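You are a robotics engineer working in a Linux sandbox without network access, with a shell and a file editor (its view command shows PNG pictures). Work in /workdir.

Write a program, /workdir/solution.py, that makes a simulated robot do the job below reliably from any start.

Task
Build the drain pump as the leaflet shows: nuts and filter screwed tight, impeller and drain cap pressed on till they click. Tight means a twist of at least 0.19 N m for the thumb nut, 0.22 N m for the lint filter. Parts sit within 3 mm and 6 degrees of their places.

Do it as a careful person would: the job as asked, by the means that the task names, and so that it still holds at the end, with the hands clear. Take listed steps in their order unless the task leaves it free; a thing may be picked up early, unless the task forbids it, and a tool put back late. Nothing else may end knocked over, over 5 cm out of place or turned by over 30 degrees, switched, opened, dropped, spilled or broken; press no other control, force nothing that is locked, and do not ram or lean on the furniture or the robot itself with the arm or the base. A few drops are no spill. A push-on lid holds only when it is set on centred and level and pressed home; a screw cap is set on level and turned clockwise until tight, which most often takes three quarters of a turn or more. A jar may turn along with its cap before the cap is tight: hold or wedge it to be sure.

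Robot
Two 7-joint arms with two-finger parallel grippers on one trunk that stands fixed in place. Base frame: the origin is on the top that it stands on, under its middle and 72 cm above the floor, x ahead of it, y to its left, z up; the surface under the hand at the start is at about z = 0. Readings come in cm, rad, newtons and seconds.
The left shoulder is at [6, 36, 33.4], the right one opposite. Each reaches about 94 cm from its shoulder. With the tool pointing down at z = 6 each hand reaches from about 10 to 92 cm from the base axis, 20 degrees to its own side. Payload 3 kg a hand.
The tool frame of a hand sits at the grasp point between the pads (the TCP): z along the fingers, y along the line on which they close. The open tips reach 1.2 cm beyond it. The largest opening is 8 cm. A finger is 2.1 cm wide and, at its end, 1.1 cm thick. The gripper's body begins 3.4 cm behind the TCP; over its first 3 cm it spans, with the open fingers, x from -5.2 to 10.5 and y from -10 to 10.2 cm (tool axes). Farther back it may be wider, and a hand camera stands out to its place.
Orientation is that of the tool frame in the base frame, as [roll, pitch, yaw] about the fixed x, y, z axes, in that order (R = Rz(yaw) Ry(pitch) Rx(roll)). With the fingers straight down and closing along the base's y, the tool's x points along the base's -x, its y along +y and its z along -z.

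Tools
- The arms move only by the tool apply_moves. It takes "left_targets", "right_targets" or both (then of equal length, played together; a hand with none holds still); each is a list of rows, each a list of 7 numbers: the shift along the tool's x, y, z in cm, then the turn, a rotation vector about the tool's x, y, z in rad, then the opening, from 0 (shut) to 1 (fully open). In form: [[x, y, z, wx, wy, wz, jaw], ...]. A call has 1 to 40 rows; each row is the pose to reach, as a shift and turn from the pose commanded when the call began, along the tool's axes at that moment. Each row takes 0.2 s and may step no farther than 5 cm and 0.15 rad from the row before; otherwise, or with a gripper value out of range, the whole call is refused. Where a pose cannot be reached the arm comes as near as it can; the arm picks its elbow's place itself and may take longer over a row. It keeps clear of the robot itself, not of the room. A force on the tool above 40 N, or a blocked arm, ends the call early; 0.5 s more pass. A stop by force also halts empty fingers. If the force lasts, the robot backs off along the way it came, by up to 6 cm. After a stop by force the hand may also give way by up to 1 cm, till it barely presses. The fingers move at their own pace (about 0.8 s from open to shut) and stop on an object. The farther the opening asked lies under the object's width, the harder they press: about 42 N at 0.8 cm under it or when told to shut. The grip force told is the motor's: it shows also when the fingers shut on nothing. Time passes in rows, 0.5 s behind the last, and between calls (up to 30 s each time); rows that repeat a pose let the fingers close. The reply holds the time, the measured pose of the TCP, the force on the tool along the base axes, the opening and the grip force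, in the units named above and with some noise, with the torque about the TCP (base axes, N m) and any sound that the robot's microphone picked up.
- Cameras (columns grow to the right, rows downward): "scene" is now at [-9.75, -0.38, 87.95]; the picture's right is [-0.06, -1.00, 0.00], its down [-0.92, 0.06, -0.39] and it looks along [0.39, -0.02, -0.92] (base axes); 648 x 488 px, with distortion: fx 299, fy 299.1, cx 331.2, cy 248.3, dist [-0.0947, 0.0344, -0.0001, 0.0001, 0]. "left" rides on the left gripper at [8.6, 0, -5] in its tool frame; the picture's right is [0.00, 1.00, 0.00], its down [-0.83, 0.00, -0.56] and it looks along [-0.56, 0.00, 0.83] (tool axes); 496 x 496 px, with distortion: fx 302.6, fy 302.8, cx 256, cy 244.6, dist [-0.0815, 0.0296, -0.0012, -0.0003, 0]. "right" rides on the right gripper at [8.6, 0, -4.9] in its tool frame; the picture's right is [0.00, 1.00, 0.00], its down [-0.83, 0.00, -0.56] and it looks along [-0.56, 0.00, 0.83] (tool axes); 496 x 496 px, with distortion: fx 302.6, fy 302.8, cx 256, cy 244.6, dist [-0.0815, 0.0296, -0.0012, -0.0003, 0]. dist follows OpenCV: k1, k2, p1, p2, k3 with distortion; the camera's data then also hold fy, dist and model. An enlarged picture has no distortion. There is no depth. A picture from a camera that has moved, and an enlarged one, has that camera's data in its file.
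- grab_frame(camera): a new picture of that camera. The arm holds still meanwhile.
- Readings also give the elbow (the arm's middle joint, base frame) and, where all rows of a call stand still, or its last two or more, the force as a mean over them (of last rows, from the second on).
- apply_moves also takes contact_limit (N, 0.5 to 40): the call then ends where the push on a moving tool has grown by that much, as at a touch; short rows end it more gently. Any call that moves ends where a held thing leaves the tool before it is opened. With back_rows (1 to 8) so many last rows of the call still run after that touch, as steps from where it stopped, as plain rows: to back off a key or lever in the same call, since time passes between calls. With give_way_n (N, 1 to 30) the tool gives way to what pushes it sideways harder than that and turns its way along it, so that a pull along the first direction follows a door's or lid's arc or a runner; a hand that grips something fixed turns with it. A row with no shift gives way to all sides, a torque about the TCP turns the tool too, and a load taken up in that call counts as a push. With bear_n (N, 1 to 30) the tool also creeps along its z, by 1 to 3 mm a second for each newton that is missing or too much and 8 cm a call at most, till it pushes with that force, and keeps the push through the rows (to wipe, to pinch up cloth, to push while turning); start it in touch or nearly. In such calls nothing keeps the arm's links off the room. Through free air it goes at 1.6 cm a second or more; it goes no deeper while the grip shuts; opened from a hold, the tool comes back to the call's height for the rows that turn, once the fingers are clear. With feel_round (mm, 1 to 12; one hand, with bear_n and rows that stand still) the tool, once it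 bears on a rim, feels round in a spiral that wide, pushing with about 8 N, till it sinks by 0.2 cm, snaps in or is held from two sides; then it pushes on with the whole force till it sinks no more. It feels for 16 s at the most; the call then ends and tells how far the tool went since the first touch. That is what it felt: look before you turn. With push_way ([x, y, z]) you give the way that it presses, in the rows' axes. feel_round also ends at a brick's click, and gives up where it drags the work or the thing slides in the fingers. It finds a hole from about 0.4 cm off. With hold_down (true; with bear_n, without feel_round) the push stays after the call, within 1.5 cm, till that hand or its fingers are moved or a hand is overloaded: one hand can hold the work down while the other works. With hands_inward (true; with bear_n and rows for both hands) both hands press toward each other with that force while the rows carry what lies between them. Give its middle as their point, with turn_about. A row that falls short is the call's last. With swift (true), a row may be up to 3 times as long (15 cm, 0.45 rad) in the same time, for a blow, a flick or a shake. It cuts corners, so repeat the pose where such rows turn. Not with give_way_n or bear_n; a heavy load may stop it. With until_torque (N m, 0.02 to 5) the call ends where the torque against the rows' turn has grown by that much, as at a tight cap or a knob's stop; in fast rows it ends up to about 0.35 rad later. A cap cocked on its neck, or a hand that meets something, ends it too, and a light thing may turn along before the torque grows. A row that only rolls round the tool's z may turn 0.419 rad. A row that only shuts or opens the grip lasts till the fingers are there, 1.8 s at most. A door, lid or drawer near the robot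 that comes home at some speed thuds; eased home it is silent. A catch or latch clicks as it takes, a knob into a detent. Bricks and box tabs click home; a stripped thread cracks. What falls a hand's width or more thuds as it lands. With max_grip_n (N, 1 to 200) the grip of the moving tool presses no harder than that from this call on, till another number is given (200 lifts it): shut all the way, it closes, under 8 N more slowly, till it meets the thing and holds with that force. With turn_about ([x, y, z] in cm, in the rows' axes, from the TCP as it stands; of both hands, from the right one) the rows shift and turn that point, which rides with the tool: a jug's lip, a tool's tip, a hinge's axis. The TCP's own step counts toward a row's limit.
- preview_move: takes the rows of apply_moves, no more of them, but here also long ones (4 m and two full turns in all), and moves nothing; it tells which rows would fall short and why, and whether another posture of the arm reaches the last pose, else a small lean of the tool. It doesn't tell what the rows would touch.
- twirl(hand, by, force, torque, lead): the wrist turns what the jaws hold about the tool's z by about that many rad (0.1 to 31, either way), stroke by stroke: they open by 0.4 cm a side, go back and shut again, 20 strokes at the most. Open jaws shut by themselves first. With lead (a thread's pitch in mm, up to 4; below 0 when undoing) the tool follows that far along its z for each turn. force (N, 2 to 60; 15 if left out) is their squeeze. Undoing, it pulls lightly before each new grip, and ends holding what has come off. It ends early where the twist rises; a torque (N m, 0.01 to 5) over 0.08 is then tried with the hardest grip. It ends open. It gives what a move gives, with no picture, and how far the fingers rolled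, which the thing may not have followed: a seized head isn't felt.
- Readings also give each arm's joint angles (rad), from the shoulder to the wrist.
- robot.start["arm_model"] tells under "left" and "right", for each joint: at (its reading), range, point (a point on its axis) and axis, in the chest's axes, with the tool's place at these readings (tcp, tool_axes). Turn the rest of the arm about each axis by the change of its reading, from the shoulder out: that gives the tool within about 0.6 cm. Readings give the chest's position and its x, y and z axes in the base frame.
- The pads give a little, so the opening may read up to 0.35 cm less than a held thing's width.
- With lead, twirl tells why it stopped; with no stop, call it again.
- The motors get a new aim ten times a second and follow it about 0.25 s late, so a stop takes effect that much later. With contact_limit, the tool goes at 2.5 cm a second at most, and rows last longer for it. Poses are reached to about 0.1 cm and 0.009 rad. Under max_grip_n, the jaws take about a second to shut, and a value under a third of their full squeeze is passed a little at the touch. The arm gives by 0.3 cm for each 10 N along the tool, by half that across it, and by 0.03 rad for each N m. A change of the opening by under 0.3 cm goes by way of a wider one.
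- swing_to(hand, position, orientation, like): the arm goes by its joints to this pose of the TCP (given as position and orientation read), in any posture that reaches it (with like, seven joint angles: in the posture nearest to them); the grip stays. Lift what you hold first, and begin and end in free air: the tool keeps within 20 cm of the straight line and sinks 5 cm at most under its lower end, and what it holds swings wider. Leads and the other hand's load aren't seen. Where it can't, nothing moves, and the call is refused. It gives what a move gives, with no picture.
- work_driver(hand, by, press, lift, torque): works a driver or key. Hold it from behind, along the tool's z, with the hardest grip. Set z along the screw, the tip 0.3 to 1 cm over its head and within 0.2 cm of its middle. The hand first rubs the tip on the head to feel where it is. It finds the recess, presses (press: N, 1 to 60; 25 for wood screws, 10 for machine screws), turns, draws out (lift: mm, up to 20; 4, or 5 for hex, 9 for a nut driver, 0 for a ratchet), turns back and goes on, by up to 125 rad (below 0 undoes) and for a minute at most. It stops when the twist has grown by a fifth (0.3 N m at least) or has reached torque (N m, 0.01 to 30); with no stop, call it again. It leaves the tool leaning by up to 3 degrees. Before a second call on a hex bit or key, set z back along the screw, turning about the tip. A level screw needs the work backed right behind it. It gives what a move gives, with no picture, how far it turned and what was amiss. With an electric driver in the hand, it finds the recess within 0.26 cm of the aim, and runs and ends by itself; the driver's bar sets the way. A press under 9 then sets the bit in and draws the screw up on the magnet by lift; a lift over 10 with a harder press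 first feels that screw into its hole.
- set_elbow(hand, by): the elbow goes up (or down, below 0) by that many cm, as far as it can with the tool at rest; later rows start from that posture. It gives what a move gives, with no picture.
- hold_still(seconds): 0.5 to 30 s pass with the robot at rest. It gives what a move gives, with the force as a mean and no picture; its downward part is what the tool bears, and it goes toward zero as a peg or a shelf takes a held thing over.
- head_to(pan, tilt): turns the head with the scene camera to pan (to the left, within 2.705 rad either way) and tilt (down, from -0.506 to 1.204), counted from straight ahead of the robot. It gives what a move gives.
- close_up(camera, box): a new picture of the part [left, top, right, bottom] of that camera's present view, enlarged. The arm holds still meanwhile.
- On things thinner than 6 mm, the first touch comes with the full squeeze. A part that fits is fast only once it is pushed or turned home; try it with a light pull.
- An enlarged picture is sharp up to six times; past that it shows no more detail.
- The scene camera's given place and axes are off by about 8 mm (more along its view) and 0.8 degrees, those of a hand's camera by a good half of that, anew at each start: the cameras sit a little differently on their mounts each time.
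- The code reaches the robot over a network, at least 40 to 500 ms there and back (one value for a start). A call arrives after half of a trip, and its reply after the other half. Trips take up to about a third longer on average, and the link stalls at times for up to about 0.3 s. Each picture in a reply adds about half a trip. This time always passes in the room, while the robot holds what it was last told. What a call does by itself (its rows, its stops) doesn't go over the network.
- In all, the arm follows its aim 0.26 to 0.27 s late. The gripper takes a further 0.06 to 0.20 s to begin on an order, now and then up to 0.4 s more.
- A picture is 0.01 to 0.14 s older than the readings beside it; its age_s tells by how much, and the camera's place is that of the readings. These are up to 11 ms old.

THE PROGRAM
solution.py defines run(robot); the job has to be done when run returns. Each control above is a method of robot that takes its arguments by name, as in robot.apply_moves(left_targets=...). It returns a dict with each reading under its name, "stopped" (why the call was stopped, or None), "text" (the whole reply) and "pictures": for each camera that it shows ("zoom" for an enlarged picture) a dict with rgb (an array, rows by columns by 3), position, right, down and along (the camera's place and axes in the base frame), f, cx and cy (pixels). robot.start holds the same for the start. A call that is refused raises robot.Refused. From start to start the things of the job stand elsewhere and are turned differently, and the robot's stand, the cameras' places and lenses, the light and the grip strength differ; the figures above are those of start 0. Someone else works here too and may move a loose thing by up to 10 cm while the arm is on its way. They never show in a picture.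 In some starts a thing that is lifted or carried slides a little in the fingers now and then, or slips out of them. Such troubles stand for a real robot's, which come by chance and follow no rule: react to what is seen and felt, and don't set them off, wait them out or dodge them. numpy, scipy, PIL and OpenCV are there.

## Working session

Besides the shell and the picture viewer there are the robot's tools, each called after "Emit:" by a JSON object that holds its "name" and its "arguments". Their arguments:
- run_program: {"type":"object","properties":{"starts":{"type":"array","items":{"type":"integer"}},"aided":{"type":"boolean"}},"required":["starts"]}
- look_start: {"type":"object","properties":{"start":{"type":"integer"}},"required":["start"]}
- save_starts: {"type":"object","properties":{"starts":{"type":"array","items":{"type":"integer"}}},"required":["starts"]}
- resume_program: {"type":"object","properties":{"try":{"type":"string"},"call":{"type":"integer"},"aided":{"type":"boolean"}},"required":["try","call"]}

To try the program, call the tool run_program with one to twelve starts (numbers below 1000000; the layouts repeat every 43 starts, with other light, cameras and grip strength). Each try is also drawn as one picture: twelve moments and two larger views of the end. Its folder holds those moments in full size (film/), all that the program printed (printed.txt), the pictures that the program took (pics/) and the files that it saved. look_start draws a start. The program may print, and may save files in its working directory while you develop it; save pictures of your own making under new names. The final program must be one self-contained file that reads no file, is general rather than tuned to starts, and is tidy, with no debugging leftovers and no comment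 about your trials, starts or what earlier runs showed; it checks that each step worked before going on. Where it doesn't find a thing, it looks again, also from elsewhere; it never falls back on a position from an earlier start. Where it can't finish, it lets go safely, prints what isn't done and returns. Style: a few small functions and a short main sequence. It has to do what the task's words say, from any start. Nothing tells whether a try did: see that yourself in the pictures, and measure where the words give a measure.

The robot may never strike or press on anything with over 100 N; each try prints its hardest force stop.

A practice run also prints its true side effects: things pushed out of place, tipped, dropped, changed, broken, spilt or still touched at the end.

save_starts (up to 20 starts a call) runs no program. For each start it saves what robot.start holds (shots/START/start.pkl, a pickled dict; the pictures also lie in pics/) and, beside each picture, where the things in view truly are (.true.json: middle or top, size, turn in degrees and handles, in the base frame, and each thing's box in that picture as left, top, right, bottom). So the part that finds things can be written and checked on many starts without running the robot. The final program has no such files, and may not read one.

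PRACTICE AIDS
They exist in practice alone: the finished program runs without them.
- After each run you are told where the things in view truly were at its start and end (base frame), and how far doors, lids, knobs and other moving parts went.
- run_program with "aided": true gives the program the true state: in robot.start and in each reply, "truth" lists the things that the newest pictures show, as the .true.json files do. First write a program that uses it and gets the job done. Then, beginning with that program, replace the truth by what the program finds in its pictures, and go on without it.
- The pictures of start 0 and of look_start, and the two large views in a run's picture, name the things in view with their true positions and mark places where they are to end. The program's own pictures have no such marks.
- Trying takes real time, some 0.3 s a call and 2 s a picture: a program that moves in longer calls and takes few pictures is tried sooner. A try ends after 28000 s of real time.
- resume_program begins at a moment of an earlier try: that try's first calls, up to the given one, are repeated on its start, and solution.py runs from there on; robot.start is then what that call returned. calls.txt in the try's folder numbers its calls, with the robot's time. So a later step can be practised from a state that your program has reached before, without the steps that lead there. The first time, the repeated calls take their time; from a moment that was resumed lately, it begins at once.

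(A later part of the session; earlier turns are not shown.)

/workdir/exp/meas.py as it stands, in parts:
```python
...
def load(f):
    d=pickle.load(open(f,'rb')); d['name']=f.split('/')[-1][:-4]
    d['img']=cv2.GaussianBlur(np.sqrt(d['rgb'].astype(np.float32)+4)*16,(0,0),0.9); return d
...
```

View /workdir/pics/m.png

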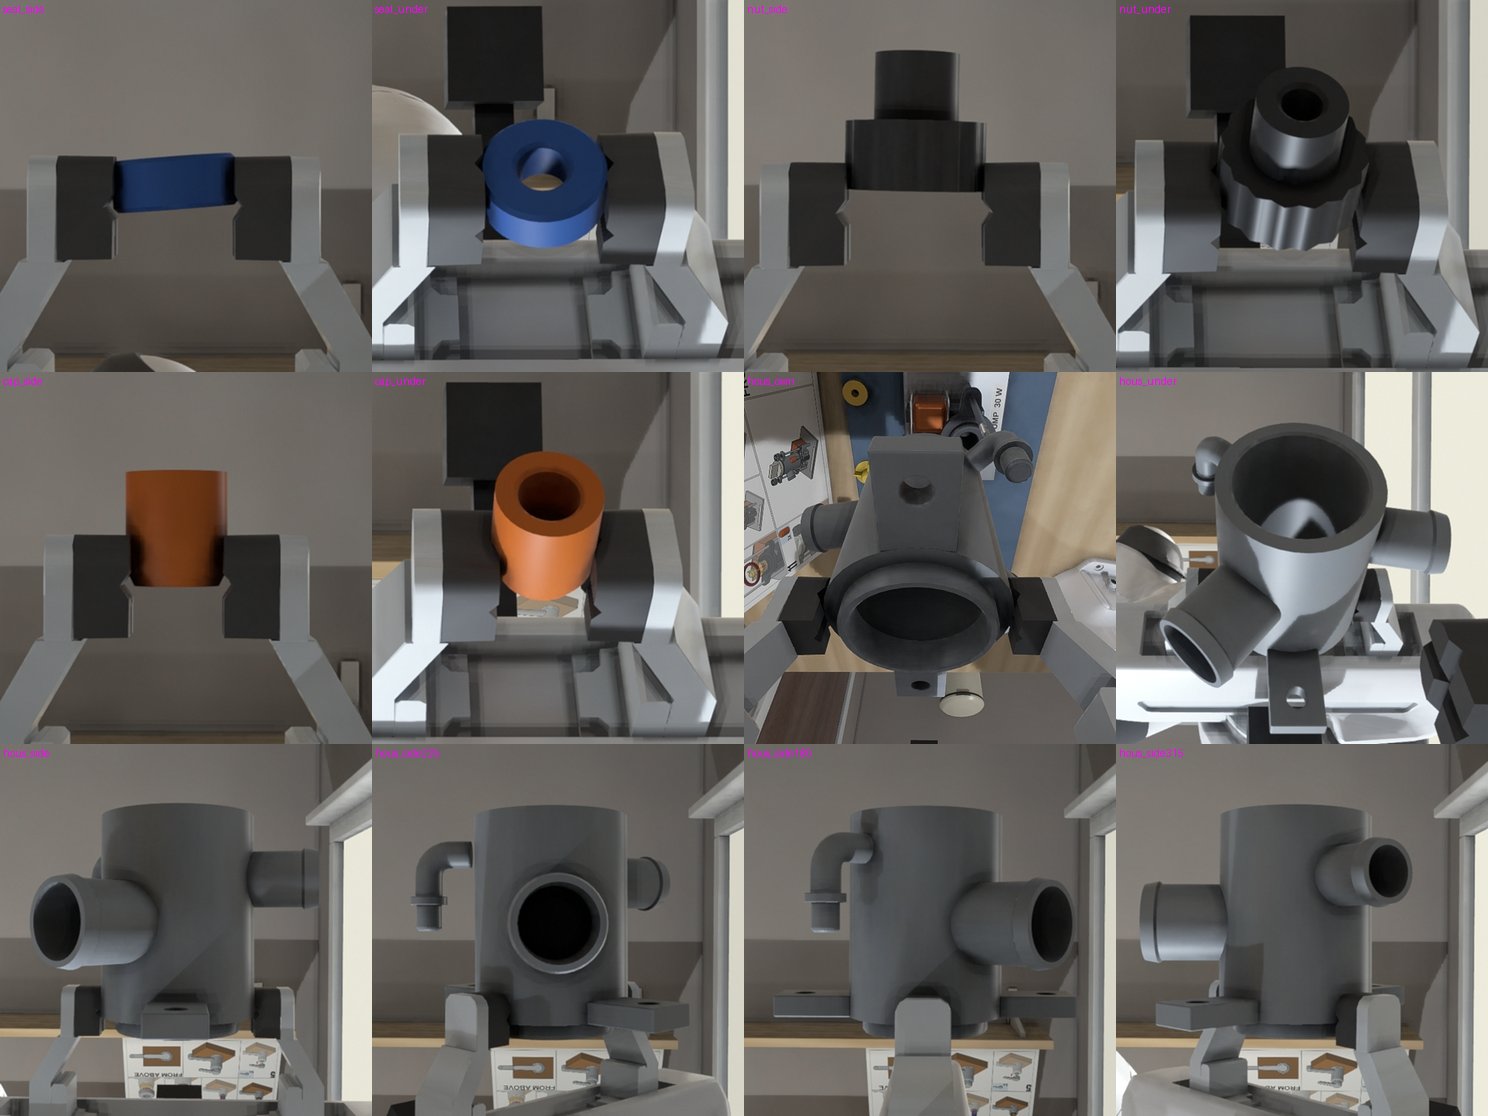

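```bash
cd /workdir; ls; ls exp runs; cat exp/lib0.py
```

```text
exp
pics
runs
shots
solution.py
src
start0
exp:
depth.py
e1.py
e10.py
e2.py
e3.py
e4.py
e5.py
e6.py
e7.py
e8.py
e9.py
lib0.py
m_motor.py
m_motor2.py
meas.py
mont.py
p_motor.pkl

runs:
002_start1
003_start0
004_start0
005_start0
006_start0
007_start0
008_start15
009_start15
010_start15
011_start15
012_start15
013_start58
014_start58
015_start58
016_start101
import numpy as np, pickle, time
from PIL import Image
from scipy.spatial.transform import Rotation as Rot
def rv(v): return Rot.from_rotvec(v).as_matrix()
def down(yaw=0.0, pitch=0.0):
    """tool pointing down; yaw = direction (deg) of tool x (camera side) ; pitch about tool y"""
    a=np.radians(yaw)
    x=np.array([np.cos(a),np.sin(a),0]); z=np.array([0,0,-1.]); y=np.cross(z,x)
    return np.column_stack([x,y,z])@rv([0,np.radians(pitch),0])
class Arm:
    def __init__(s,robot,side):
        s.r=robot; s.side=side; s.read(robot.start); s.cp,s.cR=s.p.copy(),s.R.copy(); s.jaw=min(1,s.gap/8)
    def read(s,r):
        k=s.side
        if k+'_position' not in r: return
        s.p=np.array(r[k+'_position'],float); s.R=Rot.from_euler('xyz',r[k+'_orientation']).as_matrix()
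        s.gap=r[k+'_finger_gap']; s.f=np.array(r[k+'_force']); s.q=np.array(r[k+'_joint angles']); s.last=r
    def rows(s,p,R,jaw,step=4.0,turn=0.14,hold=0):
        d=s.cR.T@(p-s.cp); w=Rot.from_matrix(s.cR.T@R).as_rotvec()
        n=max(1,int(np.ceil(max(np.linalg.norm(d)/step,np.linalg.norm(w)/turn))))
        rows=[[*(d*i/n),*(w*i/n),jaw] for i in range(1,n+1)]
        return [[float(x) for x in r] for r in rows+[rows[-1]]*hold][:40]
    def go(s,p=None,R=None,jaw=None,step=4.0,turn=0.14,hold=0,**kw):
        p=s.cp if p is None else np.array(p,float); R=s.cR if R is None else R
        s.jaw=s.jaw if jaw is None else jaw
        t=time.time()
        r=s.r.apply_moves(**{s.side+'_targets':s.rows(p,R,s.jaw,step,turn,hold)},**kw)
        s.read(r)
        s.cp,s.cR=s.p.copy(),s.R.copy()
        if np.linalg.norm(s.p-p)>0.6 and not r["stopped"]: print(s.side,"go",np.round(p,2),"err",np.round(s.p-p,2),"F",s.f,r["stopped"])
        return r
def save(name,pic,arm=None,**extra):
    d=dict(pic); d.update(extra)
    if arm is not None: d.update(tcp=arm.p,tR=arm.R,gap=arm.gap)
    pickle.dump(d,open(name+'.pkl','wb')); Image.fromarray(pic['rgb']).save(name+'.png')
def proj(pic,P):
    d=np.asarray(P,float)-pic['position']; z=d@pic['along']
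    x,y=d@pic['right']/z,d@pic['down']/z
    if 'dist' in pic:
        r2=x*x+y*y;k=1+pic['dist'][0]*r2+pic['dist'][1]*r2*r2; x,y=x*k,y*k
    return np.array([pic['f']*x+pic['cx'],pic.get('fy',pic['f'])*y+pic['cy']])
CT=Rot.from_matrix(np.array([[0,1,0],[-.8275,0,-.5615],[-.5615,0,.8275]]).T).as_matrix(); CP=np.array([8.6,0,-5.])
def campic(a):
    Rc=a.R@CT
    return dict(position=a.p+a.R@CP,right=Rc[:,0],down=Rc[:,1],along=Rc[:,2],f=302.6,cx=256,cy=244.6,dist=[-.0815,.03])
def zoom(robot,a,name,P,rad):
    c=campic(a); u=proj(c,P); h=max(41,rad*302.6/((np.array(P)-c['position'])@c['along']))
    u=np.clip(u,h,496-h)
    z=robot.close_up(camera=a.side,box=[int(u[0]-h),int(u[1]-h),int(u[0]+h),int(u[1]+h)])
    save(name,z['pictures']['zoom'],a)
def aim(a,P,yaw,pitch,dist):
    R=down(yaw,pitch); al=R@CT[:,2]
    a.go(np.array(P)-al*dist-R@CP,R,hold=1); a.go(hold=1)

def look(a,pos,target,up=(0,0,1.)):
    pos=np.array(pos,float); al=np.array(target)-pos; al/=np.linalg.norm(al)
    right=np.cross(up,al); right/=np.linalg.norm(right); dn=np.cross(al,right)
    Rt=np.column_stack([right,dn,al])@CT.T
    a.go(pos-Rt@CP,Rt,hold=1); a.go(hold=1)
def truth(r,name): return [(t['centre'],t['yaw'],t['tilt']) for t in r.get('truth',[]) if name in t['name']]
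def fine(a,p,R=None,**kw):
    R=a.cR if R is None else R
    a.go(p,R,hold=2,**kw); a.go(p,R,hold=1)
def tr(robot,name):
    r=robot.grab_frame(camera='scene'); return truth(r,name)
```

```bash
cd /workdir; cat exp/meas.py; cat exp/m_motor2.py; cat exp/depth.py; cat exp/mont.py
```

```text
"""dev-only: parametric multi-view edge fitting, to measure geometry"""
import numpy as np, cv2, pickle
from scipy.spatial.transform import Rotation as Rot
from scipy.ndimage import map_coordinates
def rv(v): return Rot.from_rotvec(v).as_matrix()
def load(f):
    d=pickle.load(open(f,'rb')); d['name']=f.split('/')[-1][:-4]
    d['img']=cv2.GaussianBlur(np.sqrt(d['rgb'].astype(np.float32)+4)*16,(0,0),0.9); return d
def cam(v,corr=np.zeros(6)):
    R=np.column_stack([v['right'],v['down'],v['along']]); R=Rot.from_matrix(R).as_matrix()
    return v['position']+R@corr[:3], R@rv(corr[3:])
def proj(v,c,P):
    q=(P-c[0])@c[1]; return q[:,:2]/q[:,2:]*v['f']+[v['cx'],v['cy']]
def ray(v,c,uv):
    d=c[1]@np.array([(uv[0]-v['cx'])/v['f'],(uv[1]-v['cy'])/v['f'],1]); return d/np.linalg.norm(d)
def tri(items):
    A=np.zeros((3,3));b=np.zeros(3)
    for v,c,uv in items:
        d=ray(v,c,uv);M=np.eye(3)-np.outer(d,d);A+=M;b+=M@c[0]
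    return np.linalg.solve(A,b)
# solid: ('rev',R,t,profile[,skip]) or ('box',R,t,half)
def solid_edges(s,eye,n=48):
    R,t=s[1],np.asarray(s[2],float); e=(eye-t)@R; P=[];T=[]
    if s[0]=='rev':
        pr=np.asarray(s[3],float); a=np.arange(n)*2*np.pi/n; c,sn=np.cos(a),np.sin(a)
        for i,(r,z) in enumerate(pr):
            if r>1e-6 and not(len(s)>4 and i in s[4]): P.append(np.c_[r*c,r*sn,np.full(n,z)]);T.append(np.c_[-sn,c,0*c])
        rho,ph=np.hypot(*e[:2]),np.arctan2(e[1],e[0])
        for (r0,z0),(r1,z1) in zip(pr,np.roll(pr,-1,0)):
            if z1-z0>0.25 and r0>1e-6:
                k=(r0+(r1-r0)*(e[2]-z0)/(z1-z0))/max(rho,1e-6); u=np.linspace(.1,.9,10)
                for sg in(1,-1):
                    b=ph+sg*np.arccos(np.clip(k,-1,1)); r=r0+(r1-r0)*u
                    P.append(np.c_[r*np.cos(b),r*np.sin(b),z0+(z1-z0)*u]); T.append(np.tile([(r1-r0)*np.cos(b),(r1-r0)*np.sin(b),z1-z0],(10,1)))
    else:
        h=np.asarray(s[3],float);u=np.linspace(-.85,.85,10)
        for ax in range(3):
            for s1 in(1,-1):
                for s2 in(1,-1):
                    q=np.zeros((10,3));q[:,ax]=u;q[:,(ax+1)%3]=s1;q[:,(ax+2)%3]=s2;P.append(q*h);T.append(np.tile(np.eye(3)[ax],(10,1)))
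    P=np.vstack(P)@R.T+t;T=np.vstack(T)@R.T
    return P,T/np.linalg.norm(T,axis=1,keepdims=True)
def inside(s,Q,eps=0.012):
    q=(Q-s[2])@s[1]
    if s[0]=='box': return (np.abs(q)<np.asarray(s[3])-eps).all(-1)
    pr=np.asarray(s[3],float); g=0.01; z0=pr[:,1].min()-.1
    m=np.zeros((int((pr[:,1].max()+.1-z0)/g)+1,2*int((pr[:,0].max()+.1)/g)+1),np.uint8); w=m.shape[1]//2
    for sg in(1,-1): cv2.fillPoly(m,[np.round(np.c_[w+sg*pr[:,0]/g,(pr[:,1]-z0)/g]).astype(np.int32)],1)
    m=cv2.erode(m,np.ones((5,5)))
    return m[np.clip(np.round((q[...,2]-z0)/g).astype(int),0,m.shape[0]-1),np.clip(w+np.round(np.hypot(q[...,0],q[...,1])/g).astype(int),0,m.shape[1]-1)]>0
def visible(solids,P,eye):
    d=eye-P;d/=np.linalg.norm(d,axis=1,keepdims=True)
    Q=P[:,None]+d[:,None]*np.r_[np.arange(.04,1,.04),np.arange(1,9,.12)][None,:,None]
    return ~np.any([inside(s,Q).any(1) for s in solids],0)
def edges(solids,eye):
    E=[solid_edges(s,eye) for s in solids]; return np.vstack([e[0] for e in E]),np.vstack([e[1] for e in E])
def search(img,uv,n,rng):
    s=np.arange(-rng-1,rng+1.01,.5); t=np.c_[n[:,1],-n[:,0]]; prof=0
    for o in(-2,0,2):
        X=uv[:,None]+n[:,None]*s[None,:,None]+t[:,None]*o
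        prof=prof+np.stack([map_coordinates(img[...,c],[X[...,1],X[...,0]],order=1,mode='nearest') for c in range(3)],-1)/3
    g=np.linalg.norm(prof[:,2:]-prof[:,:-2],axis=2); s=s[1:-1]
    pk=(g[:,1:-1]>=g[:,2:])&(g[:,1:-1]>g[:,:-2])
    sc=np.where(pk,np.minimum(g[:,1:-1],12)*np.exp(-.5*(s[1:-1]/(.7*rng))**2),0); i=sc.argmax(1)+1; k=np.arange(len(uv))
    a,b,c=g[k,i-1],g[k,i],g[k,i+1]
    return s[i]+.25*(a-c)/np.minimum(a-2*b+c,-1e-6), np.where(sc.max(1)>0,b,0)
def fit(par,free,views,model,sched=(12,8,5,3,2,2),gmin=2.5,quiet=False):
    par=dict(par)
    def cams(p): return [cam(v,np.array([p.get(v.get('side','c')+str(i),0) for i in range(6)])) for v in views]
    for rng in sched:
        obs=[]
        for v,c in zip(views,cams(par)):
            S=model(par,v);P,T=edges(S,c[0]);uv=proj(v,c,P);t=proj(v,c,P+T*.01)-uv;t/=np.linalg.norm(t,axis=1,keepdims=True)+1e-12;n=np.c_[-t[:,1],t[:,0]]
            h,w=v['img'].shape[:2]
            ok=np.flatnonzero(visible(S+v.get('occ',[]),P,c[0])&(uv>3).all(1)&(uv<[w-4,h-4]).all(1))
            d,g=search(v['img'],uv[ok],n[ok],rng*v.get('k',1)); m=g>gmin; ok=ok[m]
            obs.append((ok,n[ok],uv[ok]+n[ok]*d[m,None],np.minimum(g[m],8)/8))
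        def res(p):
            return np.concatenate([((proj(v,c,edges(model(p,v),c[0])[0][o[0]])-o[2])*o[1]).sum(1) for v,c,o in zip(views,cams(p),obs)])
        w0=np.concatenate([o[3] for o in obs]); r=res(par)
        J=np.array([(res({**par,k:par.get(k,0)+1e-4})-r)/1e-4 for k in free]).T; dx=np.zeros(len(free))
        for it in range(8):
            rr=r+J@dx; w=w0/(1+(rr/(rng/5))**2)
            H=J.T@(J*w[:,None])+np.eye(len(free))*3; dx=-np.linalg.solve(H,J.T@(w*r))
        for k,d in zip(free,dx): par[k]=par.get(k,0)+d
    sd=np.sqrt(np.diag(np.linalg.inv(H)))*.5
    if not quiet: print('n',len(r),'med',np.round(np.median(np.abs(rr)),2),' '.join(f'{k}={par[k]:.{4 if k[-1] in "345" and len(k)==2 else 3}f}'+('?' if s>.02 else '') for k,s in zip(free,sd)))
    return par
def draw(par,views,model,out,cols=3,size=496):
    ims=[]
    for v in views:
        c=cam(v,np.array([par.get(v.get('side','c')+str(i),0) for i in range(6)]));S=model(par,v)
        P,T=edges(S,c[0]);P=P[visible(S+v.get('occ',[]),P,c[0])];k=size/v['rgb'].shape[1]
        im=cv2.resize((255*(v['rgb']/255.)**.7).astype(np.uint8),None,fx=k,fy=k,interpolation=cv2.INTER_CUBIC)[:size]
        im=np.vstack([im,np.zeros((size-len(im),size,3),np.uint8)])
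        for u in (proj(v,c,P)+.5)*k-.5: cv2.circle(im,tuple(np.round(np.clip(u,-9e3,9e3)*16).astype(int).tolist()),12,(0,255,0),-1,cv2.LINE_AA,4)
        cv2.putText(im,v['name'],(3,14),0,.45,(255,0,255));ims.append(im)
    while len(ims)%cols: ims.append(ims[0]*0)
    cv2.imwrite(out,np.vstack([np.hstack(ims[i:i+cols]) for i in range(0,len(ims),cols)])[...,::-1])
from m_motor import *
p.update(pw=5.75,pl=7.7)
C=[s+str(i) for s in'RL' for i in range(6)]
G='rb rb2 zb zi ri zs rs2 rs zs1 zf rf zf0 ry rr zt px pw pl ph yaw'.split()
R=[v for v in V if v['side']=='R']
p=fit(p,['X','Y']+C[:6]+['zs','zf','zt','rf','ry','pw','pl','ph','zi','zb'],R,model,(14,12,10,8,6))
p=fit(p,['X','Y']+C[:6]+G,R,model,(6,5,4,3,2,2))
L=[v for v in V if v['side']=='L']
p=fit(p,C[6:],L,model,(30,25,20,14,10,8,6,4))
p=fit(p,C[6:]+['Ldx','Ldy','Ldz'],L,model,(4,3,2,2))
p=fit(p,['X','Y']+C+G+['Ldx','Ldy','Ldz'],V,model,(3,2,2))
pickle.dump(p,open('exp/p_motor.pkl','wb'))
draw(p,[V[i] for i in(0,1,5,11,13,25)],model,'pics/m.png')
import numpy as np,sys; sys.path.insert(0,'exp')
from lib0 import *
def sbox(q,c,h):
    d=np.abs(q-c)-h; return np.linalg.norm(np.maximum(d,0),axis=-1)+np.minimum(d.max(-1),0)
def sdf(q):
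    qc=(q-CP)@CT
    return np.min([np.linalg.norm(q-[0,5.45,-7.95],axis=-1)-5.65,np.linalg.norm(q-[0,-5.4,-8.25],axis=-1)-5.25,sbox(q,[0,0,-8],[3.15,10.2,4.6]),sbox(q,[-4.1,0,-6.5],[1.1,1.6,2]),sbox(qc,[0,0,-1.25],[1.15,1.15,1.2]),sbox(q,[5.5,0,-8.6],[3,.6,1.2])],0)
rods=np.array([[0,s*4.6,z] for s in(1,-1) for z in np.arange(7.2,16.31,.1)])
print(down(180,30)[:,0],'(pitch>0: camera ...)')
for pitch in range(-60,36,5):
    res=[]
    for yaw in range(90,271,2):
        R=down(yaw,pitch); z=14
        while z>7 and sdf((rods-[0,0,z-.1])@R).min()>.3+.2: z-=.1
        res.append((round(z,1),yaw))
    res.sort(); print(pitch,res[:6])
import sys
from PIL import Image, ImageDraw
out,cols,size=sys.argv[1],int(sys.argv[2]),int(sys.argv[3]); fs=sys.argv[4:]
ims=[Image.open(f).convert('RGB') for f in fs]
ims=[m.resize((size,int(m.height*size/m.width)),Image.LANCZOS) for m in ims]
h=max(m.height for m in ims)
W=Image.new('RGB',(cols*size,h*((len(ims)+cols-1)//cols)))
for i,m in enumerate(ims):
    ImageDraw.Draw(m).text((3,3),fs[i].split('/')[-1][:-4],fill=(255,0,255)); W.paste(m,((i%cols)*size,(i//cols)*h))
W.save(out)
```

View /workdir/start0/pics/000_scene.png

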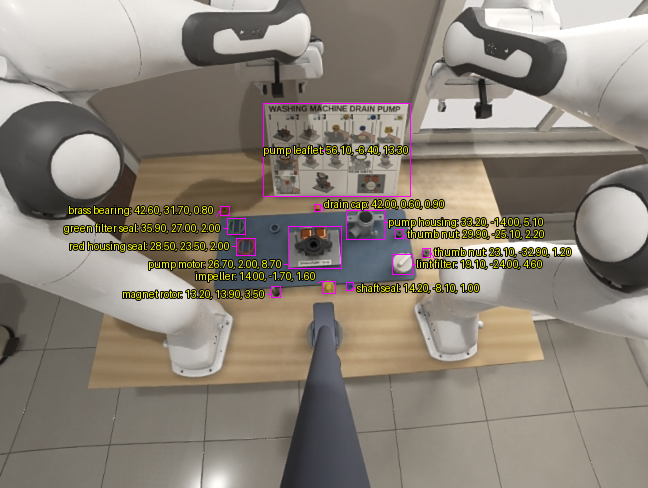

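```bash
cd /workdir; ls pics | head -50; ls shots/0 shots/0/pics; python3 - <<'E'
import json,glob
for s in range(20):
    T={}
    for f in sorted(glob.glob(f'shots/{s}/pics/*.true.json')):
        d=json.load(open(f))
        d=d if isinstance(d,list) else d.get('things',d)
        for t in d: T[(t['name'],tuple(t['centre']))]=t
    print(s,' | '.join(f"{k[0].split()[-1] if 'seal' not in k[0] else k[0].split()[0]} {t['centre'][0]:.0f},{t['centre'][1]:.0f}"+(f" T{t['tilt']:.0f}" if t['tilt']>3 else '')+(f" Y{t['yaw']:.0f}" if 'pump housing' in k[0] else '') for k,t in sorted(T.items()) if 'green' not in k[0] and 'red' not in k[0]))
E
```

```text
b.png
l.png
m.png
shots/0:
pics
start.pkl

shots/0/pics:
000_left.json
000_left.png
000_left.true.json
000_right.json
000_right.png
000_right.true.json
000_scene.json
000_scene.png
000_scene.true.json
0 bearing 43,32 | cap 42,1 T90 | impeller 14,-2 T23 | filter 19,-24 | rotor 13,14 | housing 33,-14 Y-90 | leaflet 56,-6 | motor 27,2 | shaft 14,-8 T36 | nut 23,-33 | nut 30,-25
1 board 32,12 | bearing 18,6 | cap 27,-22 | impeller 22,12 | filter 39,-17 | rotor 28,-6 | housing 38,-4 Y-90 | leaflet 61,2 | motor 32,12 | shaft 19,24 | nut 19,-2 | nut 30,0
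2 board 32,7 | bearing 43,22 | cap 42,9 | impeller 41,41 | filter 26,-28 | rotor 20,14 | housing 25,-12 Y-108 | leaflet 60,1 | motor 32,7 | shaft 37,22 | nut 26,24 | nut 37,-19
3 board 32,2 | bearing 27,13 | cap 16,-4 | impeller 17,15 | filter 29,-34 T75 | rotor 41,-6 | housing 41,-18 Y-94 | leaflet 58,-12 | motor 32,2 | shaft 41,8 | nut 18,-16 | nut 31,-13
4 bearing 19,-9 T37 | cap 27,-20 | impeller 19,17 T23 | filter 27,-39 | rotor 44,-11 | housing 37,-26 Y1 | leaflet 57,-3 | motor 32,-3 | shaft 33,34 | nut 17,-16 | nut 18,8
5 board 32,2 | bearing 29,31 | cap 23,-27 | impeller 22,25 | filter 43,-26 | rotor 23,30 | housing 38,-14 Y-90 | leaflet 61,-2 | motor 32,2 | shaft 23,-3 | nut 18,-17 | nut 44,11
6 board 32,-3 | bearing 15,6 | cap 41,-32 | impeller 30,27 | filter 24,-36 | rotor 48,27 | housing 38,-19 Y-90 | leaflet 59,1 | motor 32,-3 | shaft 23,8 | nut 34,10 | nut 44,-3
7 board 28,-3 | bearing 16,10 | cap 35,-9 | impeller 20,21 | filter 21,-37 | rotor 15,-15 | housing 31,-23 Y-115 | leaflet 56,-0 | motor 27,-3 | shaft 17,-1 | nut 13,3 | nut 29,-37
8 board 32,-3 | bearing 20,3 | cap 43,-20 | impeller 16,15 | filter 49,-36 T75 | rotor 45,11 | housing 32,-22 Y-88 | leaflet 60,-5 | motor 32,-3 | shaft 50,22 | nut 22,-13 | nut 43,-5
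9 bearing 44,-12 | cap 25,-26 | impeller 50,17 | filter 25,-38 | rotor 46,24 | housing 38,-24 Y-90 | leaflet 58,-8 | shaft 16,12 | nut 13,-17 T90 | nut 15,-14
10 board 32,-18 | bearing 44,-3 | cap 40,-50 | impeller 18,-3 | rotor 43,16 | housing 38,-37 Y86 | leaflet 59,-24 | motor 32,-18 | shaft 35,-4 | nut 19,-29
11 board 32,2 | bearing 26,30 | cap 17,-3 | impeller 15,17 | filter 28,-33 | rotor 44,15 | housing 36,-19 Y152 | leaflet 61,-1 | motor 32,2 | shaft 39,18 | nut 20,-24 | nut 45,-4
12 board 32,12 | bearing 18,32 T90 | cap 16,-11 | impeller 28,41 | filter 40,-18 | rotor 18,9 | housing 38,-6 Y139 | leaflet 60,6 | motor 32,12 | shaft 54,35 | nut 19,15 | nut 26,-6
13 bearing 33,34 T12 | cap 16,-22 | impeller 28,-11 | filter 15,4 T75 | rotor 17,23 | housing 38,-14 Y-90 | leaflet 61,-7 | motor 32,2 | shaft 16,-16 | nut 18,17 | nut 19,-6
14 board 32,2 | bearing 18,-2 | cap 43,-26 | impeller 22,16 | filter 21,-32 | rotor 28,31 | housing 38,-14 Y-90 | leaflet 61,-4 | motor 32,2 | shaft 46,2 T51 | nut 20,7 | nut 38,-25
15 board 32,2 | bearing 43,-2 | cap 44,-9 | impeller 43,9 | filter 15,-8 | rotor 44,18 | housing 34,-16 Y-174 | leaflet 58,1 | motor 32,2 | shaft 26,32 | nut 26,-30 | nut 44,-19
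16 board 32,12 | bearing 15,26 | cap 41,-14 | impeller 21,13 | filter 28,-10 | rotor 23,19 | housing 38,-4 Y-90 | leaflet 60,20 | motor 32,12 | shaft 30,-1 | nut 16,6 | nut 44,10
17 board 32,2 | bearing 22,13 | cap 45,-5 | impeller 41,20 | filter 37,-26 | rotor 48,32 | housing 38,-14 Y-90 | leaflet 59,-4 | motor 32,2 | shaft 14,-16 | nut 13,-13 T90 | nut 15,-7
18 board 32,2 | bearing 41,-7 | cap 42,5 | impeller 18,6 T17 | filter 17,-10 | rotor 17,12 | housing 31,-21 Y-102 | leaflet 58,2 | motor 32,2 | shaft 21,-0 | nut 17,-18 | nut 21,11
19 bearing 45,44 T12 | cap 16,-1 T180 | impeller 26,24 | filter 39,-24 T75 | rotor 15,18 | housing 36,-8 Y103 | leaflet 62,17 | shaft 23,16 | nut 14,-16 T180 | nut 18,6
```

```bash
cd /workdir; ls runs/006_start0 runs/016_start101 runs/013_start58 runs/008_start15 | tr '\n' ' ' | sed 's/[a-z_0-9A-Z]*\.png //g'; cat exp/m_motor.py; python3 -c "
import pickle,numpy as np
s=pickle.load(open('shots/0/start.pkl','rb'))
print(s.keys()); print(s['arm_model'])
print({k:v for k,v in s['pictures']['scene'].items() if k!='rgb'})
"
```

```text
runs/006_start0: bear.pkl calls.txt fil.pkl film h_120.pkl h_180.pkl h_240.pkl h_290.pkl imp.pkl m_left_135.pkl m_left_180.pkl m_left_225.pkl m_left_260.pkl m_left_90.pkl m_left_side.pkl m_left_top.pkl m_right_100.pkl m_right_135.pkl m_right_180.pkl m_right_225.pkl m_right_270.pkl m_right_side.pkl m_right_top.pkl mz_left_135.pkl mz_left_180.pkl mz_left_225.pkl mz_left_260.pkl mz_left_90.pkl mz_left_top.pkl mz_right_100.pkl mz_right_135.pkl mz_right_180.pkl mz_right_225.pkl mz_right_270.pkl mz_right_top.pkl nut.pkl pics printed.txt red.pkl rot.pkl seal.pkl solution.py  runs/008_start15: after_bearing.pkl after_impeller.pkl after_red.pkl after_rotor.pkl after_shaft.pkl bearing_own.pkl bearing_side.pkl bearing_under.pkl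 calls.txt film imp_own.pkl imp_side.pkl imp_under.pkl m_left_110.pkl m_left_180.pkl m_left_240.pkl m_left_top.pkl m_right_140.pkl m_right_180.pkl m_right_250.pkl m_right_top.pkl pics printed.txt red_own.pkl red_side.pkl red_under.pkl rotor_own.pkl rotor_side.pkl rotor_under.pkl seal_own.pkl seal_side.pkl seal_under.pkl solution.py  runs/013_start58: after_bearing.pkl after_impeller.pkl after_red.pkl after_rotor.pkl after_shaft.pkl bearing_own.pkl bearing_side.pkl bearing_under.pkl calls.txt film imp_own.pkl imp_side.pkl imp_under.pkl m_left_110.pkl m_left_180.pkl m_left_240.pkl m_left_top.pkl m_right_140.pkl m_right_180.pkl m_right_250.pkl m_right_top.pkl pics printed.txt rotor_own.pkl rotor_side.pkl rotor_under.pkl seal_own.pkl seal_side.pkl seal_under.pkl solution.py  runs/016_start101: calls.txt cap_own.pkl cap_side.pkl cap_under.pkl fil_own.pkl fil_side.pkl fil_side225.pkl fil_under.pkl film hous_own.pkl hous_side.pkl hous_side180.pkl hous_side225.pkl hous_side315.pkl hous_under.pkl m_left_110.pkl m_left_180.pkl m_left_240.pkl m_left_top.pkl m_right_140.pkl m_right_180.pkl m_right_250.pkl m_right_top.pkl nut_own.pkl nut_side.pkl nut_under.pkl pics printed.txt seal_own.pkl seal_side.pkl seal_under.pkl solution.py import sys; sys.path.insert(0,'exp')
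from meas import *
d='runs/006_start0/'
V=[]
for s,ys in (('right',[180,135,100,225,270,'top']),('left',[180,225,260,135,90,'top'])):
    for y in ys:
        for k in('m','mz'):
            v=load(d+f'{k}_{s}_{y}.pkl'); v['side']=s[0].upper(); v['k']=1 if k=='mz' else .6; V.append(v)
for s in('right','left'):
    v=load(d+f'm_{s}_side.pkl'); v['side']=s[0].upper(); v['k']=.6;V.append(v)
I=np.eye(3)
def model(p,v):
    g=type('G',(),p); R=rv([0,0,p['yaw']]); o=np.array([g.X+p.get(v['side']+'dx',0),g.Y+p.get(v['side']+'dy',0),p.get(v['side']+'dz',0)])
    S=[('rev',R,o,[(g.rb,4),(g.rb+.4,4),(g.rb+.4,g.zf0),(g.rf,g.zf0),(g.rf,g.zf),(g.rs,g.zf),(g.rs,g.zs1),(g.rs2,g.zs),(g.ri,g.zs),(g.ri,g.zi),(g.rb2,g.zi),(g.rb,g.zb)],(0,1,2))]
    for s in(1,-1): S.append(('rev',R,o+R@[0,s*g.ry,0],[(0,g.zf),(g.rr,g.zf),(g.rr,g.zt-.15),(g.rr-.1,g.zt),(0,g.zt)]))
    S.append(('box',R,o+R@[g.px,0,1+g.ph/2],[g.pw,g.pl,g.ph/2]))
    return S
p=dict(X=25.65,Y=2.2,yaw=0,rb=.98,rb2=1.1,zb=6.9,zi=7.05,ri=1.72,zs=8.1,rs2=1.94,rs=2.12,zs1=7.8,zf=7.1,rf=2.8,zf0=6.4,ry=4.35,rr=.3,zt=16.2,px=1,pw=6,pl=8,ph=.6)
if __name__=='__main__':
  R=[v for v in V if v['side']=='R']
  draw(p,[R[i] for i in(0,1,4,5,10,11)],model,'pics/m.png')
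dict_keys(['stopped', 'text', 'clock', 'left_position', 'left_orientation', 'left_force', 'left_moment', 'left_finger_gap', 'left_grip_force', 'left_joint angles', 'left_elbow', 'right_position', 'right_orientation', 'right_force', 'right_moment', 'right_finger_gap', 'right_grip_force', 'right_joint angles', 'right_elbow', 'chest position', 'chest axes', 'head pan, tilt', 'pictures', 'arm_model'])
{'left': {'at': [0.39479, 0.04712, 0.13125, 1.91724, -0.00663, 1.17757, 0.52849], 'range': [[-2.86234, 2.86234], [-1.72788, 1.72788], [-2.86234, 2.86234], [0.10472, 3.03687], [-2.86234, 2.86234], [-0.57596, 3.12414], [-3.64774, 2.07694]], 'point': [[6.0, 36.0, 0.0], [6.0, 36.0, 0.0], [7.37, 35.43, 31.57], [14.5, 31.29, 31.18], [47.89, 11.86, 24.09], [47.89, 11.86, 24.09], [55.49, 7.42, 13.39]], 'axis': [[0.0, 0.0, -1.0], [0.3847, 0.9231, 0.0], [-0.0435, 0.0181, -0.9989], [0.502, 0.8648, -0.0062], [-0.7977, 0.4658, 0.3831], [0.5043, 0.8636, 0.0], [0.0, 0.0, 1.0]], 'slides': [False, False, False, False, False, False, False], 'tcp': [55.49, 7.42, 3.39], 'tool_axes': [[-1.0, 0.0001, 0.0], [0.0001, 1.0, 0.0], [0.0, 0.0, -1.0]]}, 'right': {'at': [0.01204, -0.44401, -0.0089, 2.42513, -0.00681, 1.16152, 0.00611], 'range': [[-2.86234, 2.86234], [-1.72788, 1.72788], [-2.86234, 2.86234], [0.10472, 3.03687], [-2.86234, 2.86234], [-0.57596, 3.12414], [-3.64774, 2.07694]], 'point': [[6.0, -36.0, 0.0], [6.0, -36.0, 0.0], [-7.57, -36.16, 28.54], [-0.12, -36.15, 32.08], [38.38, -35.96, 24.33], [38.38, -35.96, 24.33], [47.17, -35.93, 13.62]], 'axis': [[0.0, 0.0, 1.0], [-0.012, 0.9999, 0.0], [-0.4295, -0.0052, 0.903], [-0.004, 1.0, 0.0038], [0.917, 0.0052, -0.3988], [-0.0067, 1.0, -0.0024], [-0.001, -0.0024, -1.0]], 'slides': [False, False, False, False, False, False, False], 'tcp': [47.16, -35.95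, 3.62], 'tool_axes': [[-1.0, -0.0007, 0.001], [-0.0007, 1.0, -0.0024], [-0.001, -0.0024, -1.0]]}}
{'position': array([-9.75, -0.38, 87.95]), 'right': array([-0.0617, -0.9981,  0.    ]), 'down': array([-0.9172,  0.0567, -0.3944]), 'along': array([ 0.3936, -0.0243, -0.919 ]), 'f': 299.0, 'cx': 331.2, 'cy': 248.3, 'fy': 299.1, 'dist': array([-0.0947,  0.0344, -0.0001,  0.0001,  0.    ]), 'model': 'radial', 'age_s': 0.025}
```

View /workdir/pics/l.png

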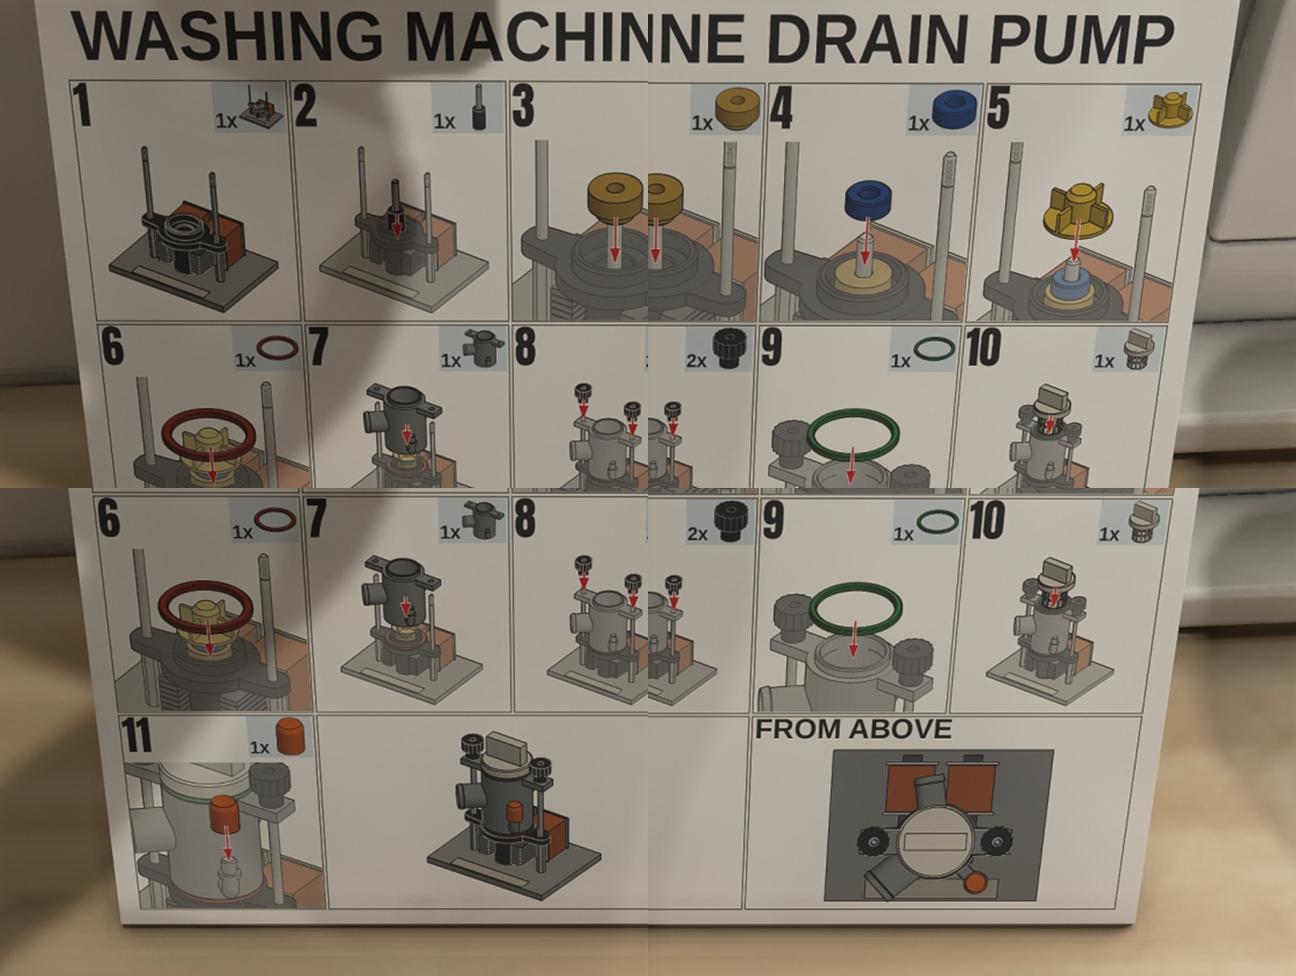

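```bash
cd /workdir; python3 exp/mont.py pics/a.png 4 400 runs/013_start58/rotor_{own,side,under}.png runs/013_start58/imp_{own,side,under}.png runs/008_start15/bearing_{own,side,under}.png runs/008_start15/red_{own,side}.png runs/006_start0/fil.png
```

```text
(no output)
```

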